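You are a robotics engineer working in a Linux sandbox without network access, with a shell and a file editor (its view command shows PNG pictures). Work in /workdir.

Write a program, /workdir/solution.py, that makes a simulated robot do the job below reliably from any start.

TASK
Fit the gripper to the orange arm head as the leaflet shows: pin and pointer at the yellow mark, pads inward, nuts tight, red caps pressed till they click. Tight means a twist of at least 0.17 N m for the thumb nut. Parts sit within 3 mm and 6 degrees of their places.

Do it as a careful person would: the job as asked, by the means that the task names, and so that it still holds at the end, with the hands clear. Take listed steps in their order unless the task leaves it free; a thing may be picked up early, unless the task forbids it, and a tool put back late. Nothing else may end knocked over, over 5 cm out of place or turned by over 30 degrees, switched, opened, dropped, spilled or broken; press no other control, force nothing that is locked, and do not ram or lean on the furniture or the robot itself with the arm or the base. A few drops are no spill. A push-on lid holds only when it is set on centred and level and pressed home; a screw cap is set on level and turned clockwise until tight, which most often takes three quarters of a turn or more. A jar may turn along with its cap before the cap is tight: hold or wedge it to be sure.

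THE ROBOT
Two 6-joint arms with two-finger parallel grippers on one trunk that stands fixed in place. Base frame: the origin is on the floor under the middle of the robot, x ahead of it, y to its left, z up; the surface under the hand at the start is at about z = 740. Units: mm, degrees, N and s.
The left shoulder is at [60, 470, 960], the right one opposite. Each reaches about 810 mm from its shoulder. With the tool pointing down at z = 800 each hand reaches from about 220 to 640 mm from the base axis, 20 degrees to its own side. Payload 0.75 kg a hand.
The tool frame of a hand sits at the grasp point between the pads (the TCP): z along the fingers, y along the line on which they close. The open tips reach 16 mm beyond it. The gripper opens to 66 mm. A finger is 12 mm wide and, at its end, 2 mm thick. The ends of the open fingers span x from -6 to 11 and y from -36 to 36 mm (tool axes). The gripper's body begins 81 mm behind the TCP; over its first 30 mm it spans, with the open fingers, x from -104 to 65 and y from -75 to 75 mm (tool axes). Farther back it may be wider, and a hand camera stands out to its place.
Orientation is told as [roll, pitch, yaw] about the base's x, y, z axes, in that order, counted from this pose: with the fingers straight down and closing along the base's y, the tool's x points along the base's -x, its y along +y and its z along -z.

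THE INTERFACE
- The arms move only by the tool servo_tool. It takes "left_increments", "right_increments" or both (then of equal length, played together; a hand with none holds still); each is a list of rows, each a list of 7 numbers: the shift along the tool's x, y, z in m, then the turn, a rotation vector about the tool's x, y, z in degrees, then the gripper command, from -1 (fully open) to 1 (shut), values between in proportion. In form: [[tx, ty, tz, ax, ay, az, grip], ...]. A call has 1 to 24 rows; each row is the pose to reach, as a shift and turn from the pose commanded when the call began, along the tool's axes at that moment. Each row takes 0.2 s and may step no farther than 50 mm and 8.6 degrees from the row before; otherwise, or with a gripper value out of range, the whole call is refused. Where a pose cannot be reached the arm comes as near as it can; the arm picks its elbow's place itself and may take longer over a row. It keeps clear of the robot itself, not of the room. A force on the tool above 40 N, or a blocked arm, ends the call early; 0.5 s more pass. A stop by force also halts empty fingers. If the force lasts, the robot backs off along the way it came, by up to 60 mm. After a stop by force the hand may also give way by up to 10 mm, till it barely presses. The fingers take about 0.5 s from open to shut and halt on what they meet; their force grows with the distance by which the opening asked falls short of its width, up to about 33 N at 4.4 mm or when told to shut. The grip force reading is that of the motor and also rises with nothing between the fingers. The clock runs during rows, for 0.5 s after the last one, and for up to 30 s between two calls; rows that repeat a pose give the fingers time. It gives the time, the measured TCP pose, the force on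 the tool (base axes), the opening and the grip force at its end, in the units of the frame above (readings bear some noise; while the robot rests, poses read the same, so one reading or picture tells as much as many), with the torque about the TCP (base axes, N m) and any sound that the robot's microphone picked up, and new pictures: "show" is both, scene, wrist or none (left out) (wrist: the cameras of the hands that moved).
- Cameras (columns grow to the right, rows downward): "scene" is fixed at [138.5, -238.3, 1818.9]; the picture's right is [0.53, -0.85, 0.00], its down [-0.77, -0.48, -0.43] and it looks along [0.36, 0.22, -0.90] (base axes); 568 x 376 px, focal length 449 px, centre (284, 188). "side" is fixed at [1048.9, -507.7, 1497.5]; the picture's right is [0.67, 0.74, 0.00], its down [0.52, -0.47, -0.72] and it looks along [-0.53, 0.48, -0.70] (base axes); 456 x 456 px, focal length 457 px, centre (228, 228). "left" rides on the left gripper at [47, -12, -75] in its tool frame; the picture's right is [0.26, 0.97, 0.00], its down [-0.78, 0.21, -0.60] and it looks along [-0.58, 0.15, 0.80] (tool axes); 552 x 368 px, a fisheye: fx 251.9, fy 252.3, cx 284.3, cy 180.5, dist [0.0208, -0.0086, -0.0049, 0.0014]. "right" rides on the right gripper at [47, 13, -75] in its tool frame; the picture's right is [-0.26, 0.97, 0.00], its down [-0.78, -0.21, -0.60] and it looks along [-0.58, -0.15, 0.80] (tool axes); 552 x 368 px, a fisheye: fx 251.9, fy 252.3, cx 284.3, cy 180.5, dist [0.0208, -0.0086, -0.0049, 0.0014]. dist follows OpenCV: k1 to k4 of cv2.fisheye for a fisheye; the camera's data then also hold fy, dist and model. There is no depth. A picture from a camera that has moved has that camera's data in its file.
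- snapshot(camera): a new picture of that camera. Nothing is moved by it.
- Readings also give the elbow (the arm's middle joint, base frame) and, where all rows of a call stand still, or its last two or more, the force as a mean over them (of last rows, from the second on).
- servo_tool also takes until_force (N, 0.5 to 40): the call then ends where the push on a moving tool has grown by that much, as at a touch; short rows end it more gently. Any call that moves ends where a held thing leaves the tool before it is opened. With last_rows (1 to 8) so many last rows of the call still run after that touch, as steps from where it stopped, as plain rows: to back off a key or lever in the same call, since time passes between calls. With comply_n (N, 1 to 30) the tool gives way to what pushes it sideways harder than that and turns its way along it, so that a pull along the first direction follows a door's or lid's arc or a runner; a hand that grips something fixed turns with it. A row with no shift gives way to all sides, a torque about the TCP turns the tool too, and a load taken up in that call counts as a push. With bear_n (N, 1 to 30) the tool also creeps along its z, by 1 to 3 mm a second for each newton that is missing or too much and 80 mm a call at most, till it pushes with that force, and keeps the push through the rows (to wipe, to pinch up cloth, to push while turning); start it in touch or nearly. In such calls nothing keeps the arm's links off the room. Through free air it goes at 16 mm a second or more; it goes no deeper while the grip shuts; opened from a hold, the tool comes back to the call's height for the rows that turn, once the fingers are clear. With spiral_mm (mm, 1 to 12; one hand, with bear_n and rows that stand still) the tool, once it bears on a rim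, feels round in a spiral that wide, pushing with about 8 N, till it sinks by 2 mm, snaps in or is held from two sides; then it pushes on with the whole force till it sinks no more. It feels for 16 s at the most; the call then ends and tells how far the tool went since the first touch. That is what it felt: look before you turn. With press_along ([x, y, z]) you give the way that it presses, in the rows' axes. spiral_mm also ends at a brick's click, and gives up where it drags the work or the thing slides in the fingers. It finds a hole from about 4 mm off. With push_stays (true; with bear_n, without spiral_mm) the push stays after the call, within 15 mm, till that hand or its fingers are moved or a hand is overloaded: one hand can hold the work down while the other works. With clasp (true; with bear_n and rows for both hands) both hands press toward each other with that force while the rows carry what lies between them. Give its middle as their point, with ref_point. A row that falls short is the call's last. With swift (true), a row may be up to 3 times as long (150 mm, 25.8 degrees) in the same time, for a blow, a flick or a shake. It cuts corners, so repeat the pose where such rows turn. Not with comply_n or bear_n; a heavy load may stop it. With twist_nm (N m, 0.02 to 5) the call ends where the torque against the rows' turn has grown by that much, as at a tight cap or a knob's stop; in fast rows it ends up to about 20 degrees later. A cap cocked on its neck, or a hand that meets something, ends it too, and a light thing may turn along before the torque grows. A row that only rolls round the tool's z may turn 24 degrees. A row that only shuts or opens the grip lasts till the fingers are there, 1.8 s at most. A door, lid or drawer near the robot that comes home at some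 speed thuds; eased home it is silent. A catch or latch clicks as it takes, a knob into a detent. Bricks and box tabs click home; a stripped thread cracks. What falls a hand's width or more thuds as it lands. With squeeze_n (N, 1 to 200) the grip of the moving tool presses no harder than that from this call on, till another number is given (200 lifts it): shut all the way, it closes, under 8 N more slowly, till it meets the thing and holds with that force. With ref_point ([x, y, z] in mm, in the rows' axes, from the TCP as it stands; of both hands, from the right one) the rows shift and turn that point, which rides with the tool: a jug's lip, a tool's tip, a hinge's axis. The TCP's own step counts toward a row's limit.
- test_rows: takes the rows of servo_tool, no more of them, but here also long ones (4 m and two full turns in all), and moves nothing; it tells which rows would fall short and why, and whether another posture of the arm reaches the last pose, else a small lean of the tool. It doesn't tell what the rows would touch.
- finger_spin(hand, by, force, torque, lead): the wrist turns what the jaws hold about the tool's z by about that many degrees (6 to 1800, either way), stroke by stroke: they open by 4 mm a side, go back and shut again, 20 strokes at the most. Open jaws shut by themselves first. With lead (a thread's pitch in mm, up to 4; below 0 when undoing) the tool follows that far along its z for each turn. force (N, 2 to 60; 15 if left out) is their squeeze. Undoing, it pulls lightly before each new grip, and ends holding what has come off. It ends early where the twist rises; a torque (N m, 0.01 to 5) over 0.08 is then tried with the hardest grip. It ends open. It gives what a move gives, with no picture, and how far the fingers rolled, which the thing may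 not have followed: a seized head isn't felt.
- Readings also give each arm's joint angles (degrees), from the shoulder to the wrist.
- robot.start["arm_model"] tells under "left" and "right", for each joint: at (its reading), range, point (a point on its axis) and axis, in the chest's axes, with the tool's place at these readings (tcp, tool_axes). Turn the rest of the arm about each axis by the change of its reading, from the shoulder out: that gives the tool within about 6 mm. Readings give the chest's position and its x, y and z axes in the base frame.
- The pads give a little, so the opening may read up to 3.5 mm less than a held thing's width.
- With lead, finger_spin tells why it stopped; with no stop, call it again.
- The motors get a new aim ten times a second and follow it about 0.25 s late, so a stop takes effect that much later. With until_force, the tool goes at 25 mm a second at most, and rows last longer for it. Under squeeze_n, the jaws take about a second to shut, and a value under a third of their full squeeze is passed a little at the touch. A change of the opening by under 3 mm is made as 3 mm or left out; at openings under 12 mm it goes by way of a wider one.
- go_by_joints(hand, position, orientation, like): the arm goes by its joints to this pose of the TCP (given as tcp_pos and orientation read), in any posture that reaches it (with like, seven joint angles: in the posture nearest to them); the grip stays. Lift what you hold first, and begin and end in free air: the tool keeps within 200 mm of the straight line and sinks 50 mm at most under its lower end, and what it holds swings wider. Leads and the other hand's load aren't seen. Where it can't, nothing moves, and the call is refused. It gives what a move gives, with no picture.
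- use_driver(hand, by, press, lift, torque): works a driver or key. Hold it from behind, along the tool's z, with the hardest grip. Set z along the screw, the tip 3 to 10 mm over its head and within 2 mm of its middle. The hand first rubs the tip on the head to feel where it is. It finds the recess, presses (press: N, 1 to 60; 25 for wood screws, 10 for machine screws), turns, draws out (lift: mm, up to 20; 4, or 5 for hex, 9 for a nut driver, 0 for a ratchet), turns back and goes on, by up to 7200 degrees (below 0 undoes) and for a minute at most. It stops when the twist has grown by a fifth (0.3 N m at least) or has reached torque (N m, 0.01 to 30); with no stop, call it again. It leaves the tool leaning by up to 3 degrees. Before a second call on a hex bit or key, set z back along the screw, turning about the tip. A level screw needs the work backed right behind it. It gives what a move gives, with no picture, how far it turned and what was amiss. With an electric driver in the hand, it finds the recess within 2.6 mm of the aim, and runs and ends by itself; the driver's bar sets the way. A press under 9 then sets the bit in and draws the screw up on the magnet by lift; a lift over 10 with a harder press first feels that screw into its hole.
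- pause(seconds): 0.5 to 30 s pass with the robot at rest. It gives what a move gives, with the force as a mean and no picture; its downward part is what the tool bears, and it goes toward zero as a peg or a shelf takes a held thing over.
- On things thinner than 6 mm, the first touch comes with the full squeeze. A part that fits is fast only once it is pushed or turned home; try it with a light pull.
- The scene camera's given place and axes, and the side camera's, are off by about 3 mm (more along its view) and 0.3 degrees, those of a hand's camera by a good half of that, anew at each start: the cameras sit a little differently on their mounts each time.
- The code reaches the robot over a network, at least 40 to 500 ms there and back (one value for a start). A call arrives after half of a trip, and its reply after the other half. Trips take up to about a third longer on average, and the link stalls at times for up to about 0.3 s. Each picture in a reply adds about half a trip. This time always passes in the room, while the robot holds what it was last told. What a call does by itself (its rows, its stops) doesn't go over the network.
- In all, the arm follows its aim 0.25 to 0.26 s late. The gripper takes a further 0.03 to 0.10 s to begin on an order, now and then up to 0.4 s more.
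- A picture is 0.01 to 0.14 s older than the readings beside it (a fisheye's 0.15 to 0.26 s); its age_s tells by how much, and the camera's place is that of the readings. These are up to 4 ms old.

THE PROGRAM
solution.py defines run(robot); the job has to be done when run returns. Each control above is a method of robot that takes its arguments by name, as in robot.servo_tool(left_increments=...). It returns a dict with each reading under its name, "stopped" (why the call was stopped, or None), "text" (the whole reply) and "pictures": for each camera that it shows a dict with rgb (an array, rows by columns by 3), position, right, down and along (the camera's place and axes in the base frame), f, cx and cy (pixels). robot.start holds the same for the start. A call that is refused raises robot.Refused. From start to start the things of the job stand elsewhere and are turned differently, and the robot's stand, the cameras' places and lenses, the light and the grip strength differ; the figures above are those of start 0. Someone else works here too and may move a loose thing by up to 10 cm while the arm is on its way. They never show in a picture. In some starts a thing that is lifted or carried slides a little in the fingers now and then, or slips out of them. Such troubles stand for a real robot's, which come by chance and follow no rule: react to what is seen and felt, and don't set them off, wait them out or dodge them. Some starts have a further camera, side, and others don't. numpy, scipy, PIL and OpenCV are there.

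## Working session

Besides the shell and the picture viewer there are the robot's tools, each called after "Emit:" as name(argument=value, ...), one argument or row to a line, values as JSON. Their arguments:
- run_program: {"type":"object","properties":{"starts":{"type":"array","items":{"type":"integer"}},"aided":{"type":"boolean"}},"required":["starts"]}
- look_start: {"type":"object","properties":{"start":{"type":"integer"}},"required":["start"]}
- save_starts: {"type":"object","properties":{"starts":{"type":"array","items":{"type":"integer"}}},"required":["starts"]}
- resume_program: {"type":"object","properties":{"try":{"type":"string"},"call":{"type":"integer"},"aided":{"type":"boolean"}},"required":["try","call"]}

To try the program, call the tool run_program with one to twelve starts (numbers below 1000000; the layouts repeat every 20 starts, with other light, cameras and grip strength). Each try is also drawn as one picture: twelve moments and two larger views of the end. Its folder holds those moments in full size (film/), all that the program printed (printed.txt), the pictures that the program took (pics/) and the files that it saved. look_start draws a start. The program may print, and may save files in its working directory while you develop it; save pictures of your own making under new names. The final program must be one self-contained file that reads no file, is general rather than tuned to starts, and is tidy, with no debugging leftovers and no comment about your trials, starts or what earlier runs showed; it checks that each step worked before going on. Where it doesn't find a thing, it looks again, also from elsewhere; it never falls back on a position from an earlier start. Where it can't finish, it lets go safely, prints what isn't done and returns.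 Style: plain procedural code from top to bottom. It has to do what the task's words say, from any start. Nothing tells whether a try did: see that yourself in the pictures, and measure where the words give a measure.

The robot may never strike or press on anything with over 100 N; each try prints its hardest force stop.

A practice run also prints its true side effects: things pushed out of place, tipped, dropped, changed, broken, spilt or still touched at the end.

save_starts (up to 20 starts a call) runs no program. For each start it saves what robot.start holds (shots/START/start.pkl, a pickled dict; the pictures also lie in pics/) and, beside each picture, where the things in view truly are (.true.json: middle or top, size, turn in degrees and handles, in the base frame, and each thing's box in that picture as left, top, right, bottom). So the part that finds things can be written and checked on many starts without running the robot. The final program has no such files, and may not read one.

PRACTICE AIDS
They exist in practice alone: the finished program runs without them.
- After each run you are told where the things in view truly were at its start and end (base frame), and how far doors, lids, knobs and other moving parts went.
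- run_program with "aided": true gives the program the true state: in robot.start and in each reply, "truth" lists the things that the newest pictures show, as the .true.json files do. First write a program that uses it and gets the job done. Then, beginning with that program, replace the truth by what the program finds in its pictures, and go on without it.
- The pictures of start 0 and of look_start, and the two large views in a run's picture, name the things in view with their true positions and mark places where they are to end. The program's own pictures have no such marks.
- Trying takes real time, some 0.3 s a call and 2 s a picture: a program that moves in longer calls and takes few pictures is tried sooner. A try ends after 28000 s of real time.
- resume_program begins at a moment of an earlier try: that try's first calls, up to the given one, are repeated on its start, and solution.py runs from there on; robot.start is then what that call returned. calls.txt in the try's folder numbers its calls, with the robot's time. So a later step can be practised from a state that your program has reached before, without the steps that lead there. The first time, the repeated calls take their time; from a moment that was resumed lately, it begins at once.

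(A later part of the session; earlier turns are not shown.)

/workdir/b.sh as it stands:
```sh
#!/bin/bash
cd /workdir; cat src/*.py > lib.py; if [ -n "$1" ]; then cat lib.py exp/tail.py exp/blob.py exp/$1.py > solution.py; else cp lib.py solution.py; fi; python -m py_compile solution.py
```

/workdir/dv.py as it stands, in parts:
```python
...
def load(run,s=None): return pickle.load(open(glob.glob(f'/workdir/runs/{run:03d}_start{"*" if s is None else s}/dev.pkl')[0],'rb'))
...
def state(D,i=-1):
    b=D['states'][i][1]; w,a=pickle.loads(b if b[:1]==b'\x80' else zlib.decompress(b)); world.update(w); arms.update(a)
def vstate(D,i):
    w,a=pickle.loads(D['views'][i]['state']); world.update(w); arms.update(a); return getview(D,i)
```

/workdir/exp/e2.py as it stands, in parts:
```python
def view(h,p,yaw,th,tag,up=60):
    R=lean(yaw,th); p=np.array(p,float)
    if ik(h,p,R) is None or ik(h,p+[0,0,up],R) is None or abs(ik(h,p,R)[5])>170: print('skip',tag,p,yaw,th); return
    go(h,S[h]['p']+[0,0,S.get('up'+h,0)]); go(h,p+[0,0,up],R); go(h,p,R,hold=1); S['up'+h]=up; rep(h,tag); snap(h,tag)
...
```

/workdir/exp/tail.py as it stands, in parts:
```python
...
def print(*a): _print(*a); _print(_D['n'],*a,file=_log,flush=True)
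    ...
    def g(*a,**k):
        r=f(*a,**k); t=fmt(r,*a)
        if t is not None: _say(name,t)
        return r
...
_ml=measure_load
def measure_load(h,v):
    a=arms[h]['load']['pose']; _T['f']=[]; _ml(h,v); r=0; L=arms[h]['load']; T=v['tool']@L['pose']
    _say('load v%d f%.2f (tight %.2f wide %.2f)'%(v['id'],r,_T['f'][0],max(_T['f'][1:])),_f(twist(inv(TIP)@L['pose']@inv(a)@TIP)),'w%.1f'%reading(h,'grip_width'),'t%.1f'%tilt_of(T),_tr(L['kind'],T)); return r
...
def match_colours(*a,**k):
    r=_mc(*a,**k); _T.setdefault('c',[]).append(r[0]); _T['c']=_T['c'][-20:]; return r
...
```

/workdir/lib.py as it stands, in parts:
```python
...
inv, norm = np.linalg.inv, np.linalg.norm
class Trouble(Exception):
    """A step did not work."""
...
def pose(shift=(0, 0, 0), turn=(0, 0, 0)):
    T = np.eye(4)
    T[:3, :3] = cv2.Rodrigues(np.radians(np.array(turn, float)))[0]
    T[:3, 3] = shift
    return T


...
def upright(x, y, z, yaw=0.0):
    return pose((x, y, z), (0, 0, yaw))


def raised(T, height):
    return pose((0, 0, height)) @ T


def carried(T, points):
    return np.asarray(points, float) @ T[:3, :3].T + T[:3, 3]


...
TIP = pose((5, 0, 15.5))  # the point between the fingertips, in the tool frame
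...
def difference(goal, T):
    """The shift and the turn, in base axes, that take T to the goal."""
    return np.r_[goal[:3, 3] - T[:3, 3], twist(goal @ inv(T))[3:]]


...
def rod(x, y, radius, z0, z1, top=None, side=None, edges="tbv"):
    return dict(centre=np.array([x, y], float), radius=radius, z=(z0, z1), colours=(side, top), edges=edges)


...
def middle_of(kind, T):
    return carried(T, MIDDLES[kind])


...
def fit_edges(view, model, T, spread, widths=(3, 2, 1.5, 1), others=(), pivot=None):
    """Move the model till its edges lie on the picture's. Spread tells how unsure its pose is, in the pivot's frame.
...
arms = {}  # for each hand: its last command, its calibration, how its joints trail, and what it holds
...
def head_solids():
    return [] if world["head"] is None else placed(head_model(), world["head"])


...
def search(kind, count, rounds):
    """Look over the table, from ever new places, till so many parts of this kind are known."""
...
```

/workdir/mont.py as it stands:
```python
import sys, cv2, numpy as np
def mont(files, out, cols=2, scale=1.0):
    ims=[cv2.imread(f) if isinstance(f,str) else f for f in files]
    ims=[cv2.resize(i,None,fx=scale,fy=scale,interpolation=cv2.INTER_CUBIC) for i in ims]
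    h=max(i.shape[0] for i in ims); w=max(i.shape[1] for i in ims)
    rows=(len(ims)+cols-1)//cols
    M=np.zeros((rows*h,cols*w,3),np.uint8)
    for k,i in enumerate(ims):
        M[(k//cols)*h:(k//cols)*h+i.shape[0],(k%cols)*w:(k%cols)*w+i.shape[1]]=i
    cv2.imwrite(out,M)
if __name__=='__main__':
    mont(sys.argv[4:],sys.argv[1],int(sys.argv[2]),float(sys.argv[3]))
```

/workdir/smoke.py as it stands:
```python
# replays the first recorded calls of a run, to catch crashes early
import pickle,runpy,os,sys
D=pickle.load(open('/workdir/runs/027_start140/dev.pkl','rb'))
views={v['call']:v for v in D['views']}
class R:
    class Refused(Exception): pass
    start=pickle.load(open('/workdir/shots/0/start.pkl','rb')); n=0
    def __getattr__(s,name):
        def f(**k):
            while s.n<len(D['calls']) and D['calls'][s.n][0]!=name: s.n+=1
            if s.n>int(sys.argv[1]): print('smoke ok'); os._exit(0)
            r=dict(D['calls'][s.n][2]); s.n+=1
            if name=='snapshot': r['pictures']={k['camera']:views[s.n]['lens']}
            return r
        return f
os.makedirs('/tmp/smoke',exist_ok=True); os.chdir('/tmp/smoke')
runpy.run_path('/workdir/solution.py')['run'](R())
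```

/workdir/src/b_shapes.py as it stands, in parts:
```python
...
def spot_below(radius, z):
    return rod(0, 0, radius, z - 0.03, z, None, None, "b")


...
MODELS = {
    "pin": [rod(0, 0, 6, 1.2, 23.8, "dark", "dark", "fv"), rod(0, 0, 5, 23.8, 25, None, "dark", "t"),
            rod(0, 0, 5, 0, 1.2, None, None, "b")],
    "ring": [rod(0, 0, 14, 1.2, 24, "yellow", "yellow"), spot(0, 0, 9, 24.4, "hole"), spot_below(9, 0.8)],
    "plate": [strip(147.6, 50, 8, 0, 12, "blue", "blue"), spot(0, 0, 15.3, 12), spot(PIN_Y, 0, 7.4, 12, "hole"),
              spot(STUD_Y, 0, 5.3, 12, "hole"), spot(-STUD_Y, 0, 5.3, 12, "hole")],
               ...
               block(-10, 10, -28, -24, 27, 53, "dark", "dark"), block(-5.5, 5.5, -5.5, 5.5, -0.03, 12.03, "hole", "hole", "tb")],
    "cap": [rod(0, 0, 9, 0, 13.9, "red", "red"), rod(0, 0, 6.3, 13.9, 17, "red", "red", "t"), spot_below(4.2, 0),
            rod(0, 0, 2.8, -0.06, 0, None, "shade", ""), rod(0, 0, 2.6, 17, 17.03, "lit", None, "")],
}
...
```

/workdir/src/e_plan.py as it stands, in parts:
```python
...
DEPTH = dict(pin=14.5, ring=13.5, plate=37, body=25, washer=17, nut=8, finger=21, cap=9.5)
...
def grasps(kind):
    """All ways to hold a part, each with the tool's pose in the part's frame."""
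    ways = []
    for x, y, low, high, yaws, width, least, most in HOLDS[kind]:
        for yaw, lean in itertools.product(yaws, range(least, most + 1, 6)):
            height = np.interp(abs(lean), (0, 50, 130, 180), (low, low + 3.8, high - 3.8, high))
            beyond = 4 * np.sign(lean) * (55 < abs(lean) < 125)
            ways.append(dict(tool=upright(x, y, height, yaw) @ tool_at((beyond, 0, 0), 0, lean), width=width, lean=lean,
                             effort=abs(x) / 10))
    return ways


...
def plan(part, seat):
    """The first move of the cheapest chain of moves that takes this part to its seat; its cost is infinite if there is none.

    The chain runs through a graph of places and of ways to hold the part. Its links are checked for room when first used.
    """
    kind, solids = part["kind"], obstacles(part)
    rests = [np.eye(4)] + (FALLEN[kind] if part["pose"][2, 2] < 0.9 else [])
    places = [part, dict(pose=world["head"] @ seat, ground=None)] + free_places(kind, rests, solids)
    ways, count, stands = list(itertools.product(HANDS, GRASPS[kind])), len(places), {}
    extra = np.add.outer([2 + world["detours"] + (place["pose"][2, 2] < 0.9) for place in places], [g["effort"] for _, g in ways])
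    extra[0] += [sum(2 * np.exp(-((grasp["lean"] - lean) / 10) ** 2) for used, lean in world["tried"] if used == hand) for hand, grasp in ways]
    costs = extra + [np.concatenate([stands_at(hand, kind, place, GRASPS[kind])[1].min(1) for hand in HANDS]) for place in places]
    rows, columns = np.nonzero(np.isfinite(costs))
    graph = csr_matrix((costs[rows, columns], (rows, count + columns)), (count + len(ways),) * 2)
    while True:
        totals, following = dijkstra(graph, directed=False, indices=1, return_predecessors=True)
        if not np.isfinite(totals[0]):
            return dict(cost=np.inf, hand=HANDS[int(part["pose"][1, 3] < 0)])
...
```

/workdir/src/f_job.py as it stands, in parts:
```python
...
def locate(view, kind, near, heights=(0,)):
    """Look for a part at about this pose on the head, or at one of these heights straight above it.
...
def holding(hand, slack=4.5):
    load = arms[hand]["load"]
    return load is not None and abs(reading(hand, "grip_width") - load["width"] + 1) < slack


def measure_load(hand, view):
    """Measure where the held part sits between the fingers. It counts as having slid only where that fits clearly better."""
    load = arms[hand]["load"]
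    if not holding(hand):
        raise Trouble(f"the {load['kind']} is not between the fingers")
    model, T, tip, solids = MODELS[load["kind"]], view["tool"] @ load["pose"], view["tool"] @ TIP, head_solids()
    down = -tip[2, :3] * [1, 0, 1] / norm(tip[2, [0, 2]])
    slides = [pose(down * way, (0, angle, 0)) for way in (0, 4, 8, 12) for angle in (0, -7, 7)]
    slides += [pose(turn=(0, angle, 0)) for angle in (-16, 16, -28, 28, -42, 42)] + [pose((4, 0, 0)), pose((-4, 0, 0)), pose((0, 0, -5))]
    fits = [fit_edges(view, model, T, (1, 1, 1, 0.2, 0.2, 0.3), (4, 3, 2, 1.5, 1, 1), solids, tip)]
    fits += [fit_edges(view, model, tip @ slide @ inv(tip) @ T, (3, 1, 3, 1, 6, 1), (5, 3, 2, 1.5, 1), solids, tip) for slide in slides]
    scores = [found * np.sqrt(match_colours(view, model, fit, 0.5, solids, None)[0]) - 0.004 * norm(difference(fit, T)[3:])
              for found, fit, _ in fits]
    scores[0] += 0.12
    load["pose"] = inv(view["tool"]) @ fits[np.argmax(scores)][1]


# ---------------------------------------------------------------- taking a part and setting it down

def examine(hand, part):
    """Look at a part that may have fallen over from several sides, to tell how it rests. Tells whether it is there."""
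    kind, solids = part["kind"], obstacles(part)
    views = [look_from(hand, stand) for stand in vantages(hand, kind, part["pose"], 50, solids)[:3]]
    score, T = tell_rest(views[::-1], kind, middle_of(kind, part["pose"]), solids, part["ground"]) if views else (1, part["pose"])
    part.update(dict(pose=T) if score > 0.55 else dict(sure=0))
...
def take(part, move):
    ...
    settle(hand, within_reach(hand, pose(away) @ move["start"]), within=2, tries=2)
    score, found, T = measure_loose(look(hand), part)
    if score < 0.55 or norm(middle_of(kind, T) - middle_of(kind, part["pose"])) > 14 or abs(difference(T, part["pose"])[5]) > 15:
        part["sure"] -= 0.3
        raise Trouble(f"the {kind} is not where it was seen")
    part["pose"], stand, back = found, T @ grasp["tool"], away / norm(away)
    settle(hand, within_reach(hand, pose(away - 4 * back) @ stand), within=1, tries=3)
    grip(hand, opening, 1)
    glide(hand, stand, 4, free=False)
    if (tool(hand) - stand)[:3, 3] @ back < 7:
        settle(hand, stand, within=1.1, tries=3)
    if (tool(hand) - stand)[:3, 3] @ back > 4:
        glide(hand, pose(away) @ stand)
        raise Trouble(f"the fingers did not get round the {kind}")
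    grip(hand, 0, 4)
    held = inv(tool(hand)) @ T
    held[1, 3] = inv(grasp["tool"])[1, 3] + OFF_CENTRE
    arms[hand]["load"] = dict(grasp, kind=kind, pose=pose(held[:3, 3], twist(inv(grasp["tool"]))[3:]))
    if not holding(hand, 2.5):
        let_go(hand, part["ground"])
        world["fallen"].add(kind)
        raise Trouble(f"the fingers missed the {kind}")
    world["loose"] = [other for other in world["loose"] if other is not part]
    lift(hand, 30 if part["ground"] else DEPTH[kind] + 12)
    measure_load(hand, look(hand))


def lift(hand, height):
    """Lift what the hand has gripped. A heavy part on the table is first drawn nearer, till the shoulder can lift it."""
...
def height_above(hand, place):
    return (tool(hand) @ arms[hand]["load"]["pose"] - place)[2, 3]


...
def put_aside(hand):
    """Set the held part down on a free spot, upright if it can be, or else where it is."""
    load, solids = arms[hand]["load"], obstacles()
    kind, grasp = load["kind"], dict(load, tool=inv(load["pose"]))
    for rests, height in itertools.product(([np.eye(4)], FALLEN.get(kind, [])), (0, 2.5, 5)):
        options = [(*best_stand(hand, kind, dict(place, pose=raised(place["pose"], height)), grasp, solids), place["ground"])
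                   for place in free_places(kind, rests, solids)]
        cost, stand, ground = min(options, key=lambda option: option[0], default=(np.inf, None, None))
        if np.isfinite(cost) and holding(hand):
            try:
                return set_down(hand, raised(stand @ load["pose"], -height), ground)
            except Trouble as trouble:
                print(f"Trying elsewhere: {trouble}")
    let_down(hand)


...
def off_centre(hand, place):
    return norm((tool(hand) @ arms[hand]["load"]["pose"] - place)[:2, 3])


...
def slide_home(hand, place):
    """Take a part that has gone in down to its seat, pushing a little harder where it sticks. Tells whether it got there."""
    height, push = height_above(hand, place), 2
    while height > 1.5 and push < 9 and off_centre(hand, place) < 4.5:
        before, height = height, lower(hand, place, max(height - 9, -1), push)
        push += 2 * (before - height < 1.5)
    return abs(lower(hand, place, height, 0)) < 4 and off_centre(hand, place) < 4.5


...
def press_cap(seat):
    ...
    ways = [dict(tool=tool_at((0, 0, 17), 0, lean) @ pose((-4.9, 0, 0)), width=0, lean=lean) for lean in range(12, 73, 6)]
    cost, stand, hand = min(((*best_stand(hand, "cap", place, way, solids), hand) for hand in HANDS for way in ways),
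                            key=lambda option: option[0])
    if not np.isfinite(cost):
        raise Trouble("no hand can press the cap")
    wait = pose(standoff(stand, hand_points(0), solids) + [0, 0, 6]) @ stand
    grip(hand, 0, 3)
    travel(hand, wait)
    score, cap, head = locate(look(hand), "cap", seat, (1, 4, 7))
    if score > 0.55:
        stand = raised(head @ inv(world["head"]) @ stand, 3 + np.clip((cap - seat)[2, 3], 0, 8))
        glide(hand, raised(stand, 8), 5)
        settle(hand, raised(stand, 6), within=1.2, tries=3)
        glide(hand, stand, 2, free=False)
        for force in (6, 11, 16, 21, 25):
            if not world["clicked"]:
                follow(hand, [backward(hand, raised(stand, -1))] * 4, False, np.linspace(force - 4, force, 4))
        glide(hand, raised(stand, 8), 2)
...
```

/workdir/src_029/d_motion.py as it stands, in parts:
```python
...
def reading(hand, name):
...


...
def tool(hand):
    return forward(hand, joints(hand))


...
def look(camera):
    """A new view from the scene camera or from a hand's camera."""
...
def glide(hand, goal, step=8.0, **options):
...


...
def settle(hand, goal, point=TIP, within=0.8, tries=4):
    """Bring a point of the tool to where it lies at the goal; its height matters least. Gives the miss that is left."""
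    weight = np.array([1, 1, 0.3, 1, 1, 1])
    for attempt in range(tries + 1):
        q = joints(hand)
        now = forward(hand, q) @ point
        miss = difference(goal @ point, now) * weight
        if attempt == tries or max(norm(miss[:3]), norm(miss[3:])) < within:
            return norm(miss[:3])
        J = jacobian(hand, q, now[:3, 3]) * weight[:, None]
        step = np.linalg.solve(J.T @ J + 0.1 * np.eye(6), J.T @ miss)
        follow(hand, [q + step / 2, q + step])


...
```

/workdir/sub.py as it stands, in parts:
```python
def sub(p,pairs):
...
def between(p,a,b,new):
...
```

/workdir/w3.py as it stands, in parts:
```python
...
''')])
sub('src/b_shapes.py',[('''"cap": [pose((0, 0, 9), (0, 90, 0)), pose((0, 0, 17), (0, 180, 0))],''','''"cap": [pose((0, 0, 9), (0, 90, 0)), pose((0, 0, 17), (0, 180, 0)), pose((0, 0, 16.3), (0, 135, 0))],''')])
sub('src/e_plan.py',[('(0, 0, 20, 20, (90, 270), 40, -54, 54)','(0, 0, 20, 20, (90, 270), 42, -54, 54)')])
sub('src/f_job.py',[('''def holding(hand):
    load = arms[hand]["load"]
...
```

View /workdir/view/a.png

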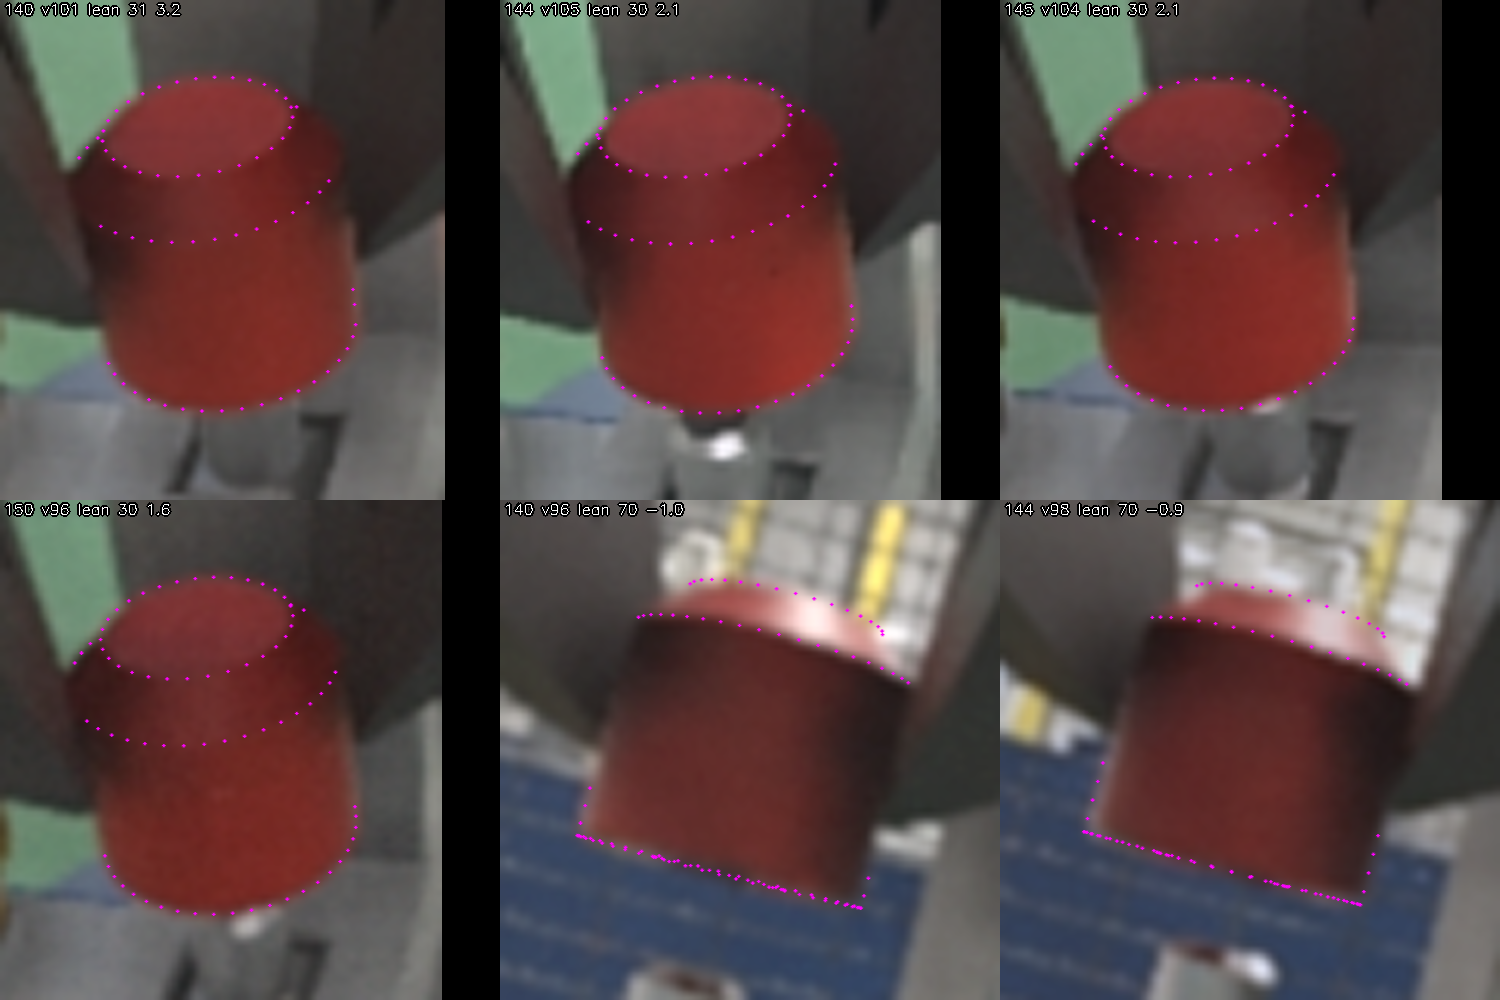

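```bash
cd /workdir; export OMP_NUM_THREADS=1; cat > w14.py <<'E'
from dv import *
import multiprocessing as mp
R=pickle.load(open('bias.pkl','rb')); V=[]
import re
for r in R:
    if r[0]!='cap': continue
    D=load(r[3],r[4]); state(D); v=vstate(D,r[5]); h=v['cam']; L=arms[h]['load']
    l=[l for l in open('runs/%03d_start%d/log.txt'%r[3:5]) if ' load v%d '%r[5] in l][0]; x=np.array(re.search(r'\[(.*)\] w',l).group(1).split(),float)
    T=v['tool']@TIP@pose(x[:3],x[3:])@inv(TIP)@L['pose']; ray=v['pose'][:3,3]-middle_of('cap',T); ray/=norm(ray)
    V.append((r[2],v,T,ray,r[7],head_solids()))
def model(R=9,r=6.3,zc=13.9,H=17,z0=0): return [rod(0,0,R,z0,zc,'red','red'),rod(0,0,r,zc,H,'red','red','t')]
def ev(k):
    out=[]
    for lean,v,T,ray,b,S in V:
        f,F,I=fit_edges(v,model(**k),pose(ray*b*.5)@T,(5,5,5,.2,.2,.3),(2,1.5,1,1,.7),S,v['tool']@TIP)
        out.append((lean,b-(middle_of('cap',F)-middle_of('cap',T))@ray,f))
    o=np.array(out); g=[o[o[:,0]<20],o[(o[:,0]>=20)&(o[:,0]<50)],o[o[:,0]>=50]]
    return '%-40s'%k+' | '.join('%.2f sd %.2f f%.3f'%(np.median(x[:,1]),x[:,1].std(),x[:,2].mean()) for x in g)
K=[{},dict(r=6),dict(r=5.7),dict(r=6.6),dict(R=8.8),dict(R=9.2),dict(zc=14.2),dict(zc=13.6),dict(H=17.3),dict(H=16.7),dict(z0=.3),dict(z0=-.3)]
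with mp.Pool(2) as p:
    for l in p.imap(ev,K): print(l,flush=True)
E
python w14.py
```

```text
{}                                      1.17 sd 0.25 f0.823 | 2.10 sd 0.68 f0.806 | -0.90 sd 1.00 f0.864
{'r': 6}                                0.34 sd 0.14 f0.843 | 1.55 sd 0.68 f0.808 | -0.74 sd 0.94 f0.865
{'r': 5.7}                              -0.57 sd 0.38 f0.733 | 0.87 sd 0.64 f0.725 | -1.04 sd 0.96 f0.872
{'r': 6.6}                              1.21 sd 0.66 f0.650 | 2.79 sd 0.73 f0.705 | -0.92 sd 1.01 f0.841
{'R': 8.8}                              -0.55 sd 0.76 f0.775 | 1.42 sd 0.68 f0.779 | -1.17 sd 0.87 f0.855
{'R': 9.2}                              2.01 sd 0.03 f0.862 | 2.90 sd 0.68 f0.818 | -0.57 sd 1.06 f0.848
{'zc': 14.2}                            1.12 sd 0.00 f0.814 | 2.20 sd 0.74 f0.788 | 0.45 sd 1.11 f0.855
{'zc': 13.6}                            0.84 sd 0.28 f0.841 | 2.02 sd 0.63 f0.803 | -2.05 sd 1.19 f0.801
{'H': 17.3}                             1.46 sd 0.45 f0.841 | 3.00 sd 0.68 f0.810 | -0.71 sd 0.93 f0.818
{'H': 16.7}                             0.48 sd 0.02 f0.820 | 1.17 sd 0.69 f0.787 | -1.00 sd 1.14 f0.850
{'z0': 0.3}                             0.44 sd 0.14 f0.824 | 1.29 sd 0.69 f0.798 | -2.29 sd 1.03 f0.840
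{'z0': -0.3}                            1.35 sd 0.37 f0.840 | 2.94 sd 0.68 f0.805 | 0.73 sd 0.96 f0.866
```

```bash
cd /workdir; export OMP_NUM_THREADS=1; sed -i 's/^K=.*/K=[dict(r=6,zc=14),dict(r=5.9,R=8.9,zc=14.1,H=16.9),dict(r=5.9,R=8.85,zc=14.1,H=16.8),dict(r=6,R=8.8,zc=14.1,H=16.8),dict(r=5.9,R=8.8,zc=14.1,H=16.8),dict(r=5.9,R=8.9,zc=14.2,H=16.9,z0=.2)]/' w14.py; python w14.py
```

```text
{'r': 6, 'zc': 14}                      0.48 sd 0.05 f0.838 | 1.59 sd 0.68 f0.803 | -0.53 sd 1.04 f0.865
{'r': 5.9, 'R': 8.9, 'zc': 14.1, 'H': 16.9}-0.33 sd 0.04 f0.814 | 0.95 sd 0.70 f0.780 | -0.28 sd 1.16 f0.860
{'r': 5.9, 'R': 8.85, 'zc': 14.1, 'H': 16.8}-0.78 sd 0.10 f0.804 | 0.36 sd 0.71 f0.770 | -0.35 sd 1.22 f0.846
{'r': 6, 'R': 8.8, 'zc': 14.1, 'H': 16.8}-0.94 sd 0.05 f0.807 | 0.30 sd 0.65 f0.770 | -0.57 sd 1.15 f0.846
{'r': 5.9, 'R': 8.8, 'zc': 14.1, 'H': 16.8}-1.07 sd 0.00 f0.798 | 0.21 sd 0.68 f0.769 | -0.45 sd 1.16 f0.846
{'r': 5.9, 'R': 8.9, 'zc': 14.2, 'H': 16.9, 'z0': 0.2}-0.51 sd 0.12 f0.812 | 0.33 sd 0.68 f0.780 | -0.97 sd 1.15 f0.841
```

```bash
cd /workdir; export OMP_NUM_THREADS=1; cat > w15.py <<'E'
from sub import *
sub('src/b_shapes.py',[('''"cap": [rod(0, 0, 9, 0, 13.9, "red", "red"), rod(0, 0, 6.3, 13.9, 17, "red", "red", "t"), spot_below(4.2, 0),
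            rod(0, 0, 2.8, -0.06, 0, None, "shade", ""), rod(0, 0, 2.6, 17, 17.03, "lit", None, "")],''',
'''"cap": [rod(0, 0, 8.85, 0, 14.1, "red", "red"), rod(0, 0, 5.9, 14.1, 16.8, "red", "red", "t"), spot_below(4.2, 0),
            rod(0, 0, 2.8, -0.06, 0, None, "shade", ""), rod(0, 0, 2.6, 16.8, 16.83, "lit", None, "")],''')])
sub('src/d_motion.py',[('''        if attempt == tries or max(norm(miss[:3]), norm(miss[3:])) < within:
            return norm(miss[:3])
''','''        if attempt == tries or max(norm(miss[:3]), norm(miss[3:])) < within or reading(hand, "ft_force")[2] > 12:
            return norm(miss[:3])
''')])
sub('src/e_plan.py',[('''    """All ways to hold a part, each with the tool's pose in the part's frame."""''','''    """All ways to hold a part, each with the tool's pose in the part's frame and the lever that makes the part pivot."""'''),
('''                             effort=abs(x) / 10))''','''                             lever=abs(carried(upright(0, 0, 0, -yaw), (x, y, 0))[0])))'''),
('''[g["effort"] for _, g in ways])''','''[g["lever"] / 10 for _, g in ways])''')])
between('src/f_job.py','def measure_load','# ---------------------------------------------------------------- taking a part','''def measure_load(hand, view):
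    """Measure where the held part sits between the fingers, and tell whether they still hold it well.

    It counts as having slid or pivoted only where that fits the picture clearly better.
    """
    load = arms[hand]["load"]
    if not holding(hand):
        raise Trouble(f"the {load['kind']} is not between the fingers")
    model, T, tip, solids = MODELS[load["kind"]], view["tool"] @ load["pose"], view["tool"] @ TIP, head_solids()
    down = -tip[2, :3] * [1, 0, 1] / norm(tip[2, [0, 2]])
    slides = [pose(down * way, (0, angle, 0)) for way in (0, 4, 8, 12, 16) for angle in (0, -7, 7)]
    slides += [pose((0, 0, -back), (0, angle, 0)) @ pose((0, 0, back)) for back in (0, 6) for angle in (-16, 16, -28, 28, -42, 42)]
    slides += [pose((4, 0, 0)), pose((-4, 0, 0)), pose((0, 0, -5))]
    fits = [fit_edges(view, model, T, (1, 1, 1, 0.2, 0.2, 0.3), (4, 3, 2, 1.5, 1, 1), solids, tip)]
    fits += [fit_edges(view, model, tip @ slide @ inv(tip) @ T, (3, 1, 3, 1, 6, 1), (5, 3, 2, 1.5, 1), solids, tip) for slide in slides]
    scores = [found * np.sqrt(match_colours(view, model, fit, 0.5, solids, None)[0]) - 0.004 * norm(difference(fit, T)[3:])
              for found, fit, _ in fits]
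    scores[0] += 0.12
    found, fit, _ = fits[np.argmax(scores)]
    load["pose"] = inv(view["tool"]) @ fit
    return found > 0.35 and holding(hand, 2.5)


''')
sub('src/f_job.py',[('''    glide(hand, stand, 4, free=False)
    if (tool(hand) - stand)[:3, 3] @ back < 7:''','''    glide(hand, stand, 4, free=False)
    if reading(hand, "ft_force")[2] > 6:
        stand = raised(stand, np.clip((tool(hand) - stand)[2, 3] + 1, 0, 2))
    if (tool(hand) - stand)[:3, 3] @ back < 7:'''),
('''    lift(hand, 30 if part["ground"] else DEPTH[kind] + 12)
    measure_load(hand, look(hand))
''','''    lift(hand, 30 if part["ground"] else DEPTH[kind] + 12)
    if not measure_load(hand, look(hand)):
        raise Trouble(f"the {kind} has slid between the fingers")
'''),
('''    measure_load(hand, view)
    held = view["tool"] @ load["pose"]''','''    if not measure_load(hand, view):
        raise Trouble(f"the {load['kind']} has slid between the fingers")
    held = view["tool"] @ load["pose"]'''),
('''        cost, stand, ground = min(options, key=lambda option: option[0], default=(np.inf, None, None))
        if np.isfinite(cost) and holding(hand):
''','''        options = [(cost + norm((stand - tool(hand))[:3, 3]) / 60, stand, ground) for cost, stand, ground in options if np.isfinite(cost)]
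        if options and holding(hand):
            _, stand, ground = min(options, key=lambda option: option[0])
'''),
('''    height, push = height_above(hand, place), 2
    while height > 1.5 and push < 9 and off_centre(hand, place) < 4.5:''','''    height, push, most = height_above(hand, place), 2, 4 if arms[hand]["load"]["kind"] == "finger" else 8
    while height > 1.5 and push <= most and off_centre(hand, place) < 4.5:'''),
('''    score, cap, head = locate(look(hand), "cap", seat, (1, 4, 7))
    if score > 0.55:''','''    score, cap, head = locate(look(hand), "cap", seat, (1, 4, 7))
    if score > 0.25:'''),
])
sub('exp/tail.py',[("_ml(h,v); r=0;","r=_ml(h,v);")])
E
python p3.py > p3a.txt; python w15.py; ./b.sh full; python p3.py > p3b.txt; for f in p3a p3b; do cut -d'|' -f9,10 $f.txt | tr '\n' ';'; echo; echo; done
```

```text
 fi r54/54(10) | fi r18/18(10) l29/30 ; fi l42/42(7) | fi r42/42(9) ; fi r48/48(9) | fi r36/36(7) ; fi r48/48(8) | fi r30/30(9) l6/6 ; fi r54/54(10) | fi r18/18(10) l30/30 ; fi l24/24(5) | fi r36/36(7) ; fi r54/54(9) | fi r36/36(7) ; fi r42/42(7) | fi r30/30(6) ; fi l42/42(8) | fi r36/36(7) ; fi r12/12(11) l42/42 | fi r42/42(8) ; fi r48/48(9) | fi r48/48(8) ; fi l24/24(5) | fi r-47/-47(12) l12/12 ; fi l30/30(6) | fi r48/48(8) ; fi r48/48(10) | fi r6/6(11) r42/42 ; fi r0/0(9) l30/30 | fi r6/6(9) l18/18 ; fi r48/48(9) | fi r12/12(10) l30/30 ; fi r48/48(8) | fi r36/36(7) ; fi r48/48(9) | fi r42/42(7) ; fi r36/36(7) | fi r30/30(6) ; fi r54/54(10) | fi r24/24(11) l30/30 ;

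 fi r48/48(11) | fi l24/24(8) ; fi l42/42(8) | fi r30/30(9) ; fi r48/48(9) | fi r36/36(7) ; fi r48/48(8) | fi r30/30(13) l6/6 ; fi r54/54(10) | fi r18/18(14) l30/30 ; fi r48/48(8) | fi l18/18(5) ; fi r54/54(9) | fi r36/36(7) ; fi r42/42(7) | fi r18/18(8) ; fi r54/54(9) | fi r36/36(7) ; fi r12/12(11) l42/42 | fi r42/42(12) ; fi r48/48(9) | fi r0/0(10) l30/30 ; fi l24/24(5) | fi r-41/-41(16) l6/6 ; fi l30/30(10) | fi r48/48(8) ; fi r54/54(10) | fi r6/6(11) r42/42 ; fi r-5/-5(10) l30/30 | fi r48/48(9) ; fi r48/48(9) | fi r12/12(10) l30/30 ; fi r48/48(8) | fi r36/36(7) ; fi r48/48(9) | fi r42/42(7) ; fi r42/42(8) | fi r30/30(6) ; fi r0/0(11) l42/42 | fi r24/24(14) l30/30 ;
```

```bash
cd /workdir && export OMP_NUM_THREADS=1 && ./b.sh full && wc -l src/*.py && timeout 550 python -u smoke.py 30 2>&1 | tail -20
```

```text
  127 src/a_geometry.py
  228 src/b_shapes.py
  330 src/c_vision.py
  363 src/d_motion.py
  211 src/e_plan.py
  545 src/f_job.py
 1804 total
smoke ok
```

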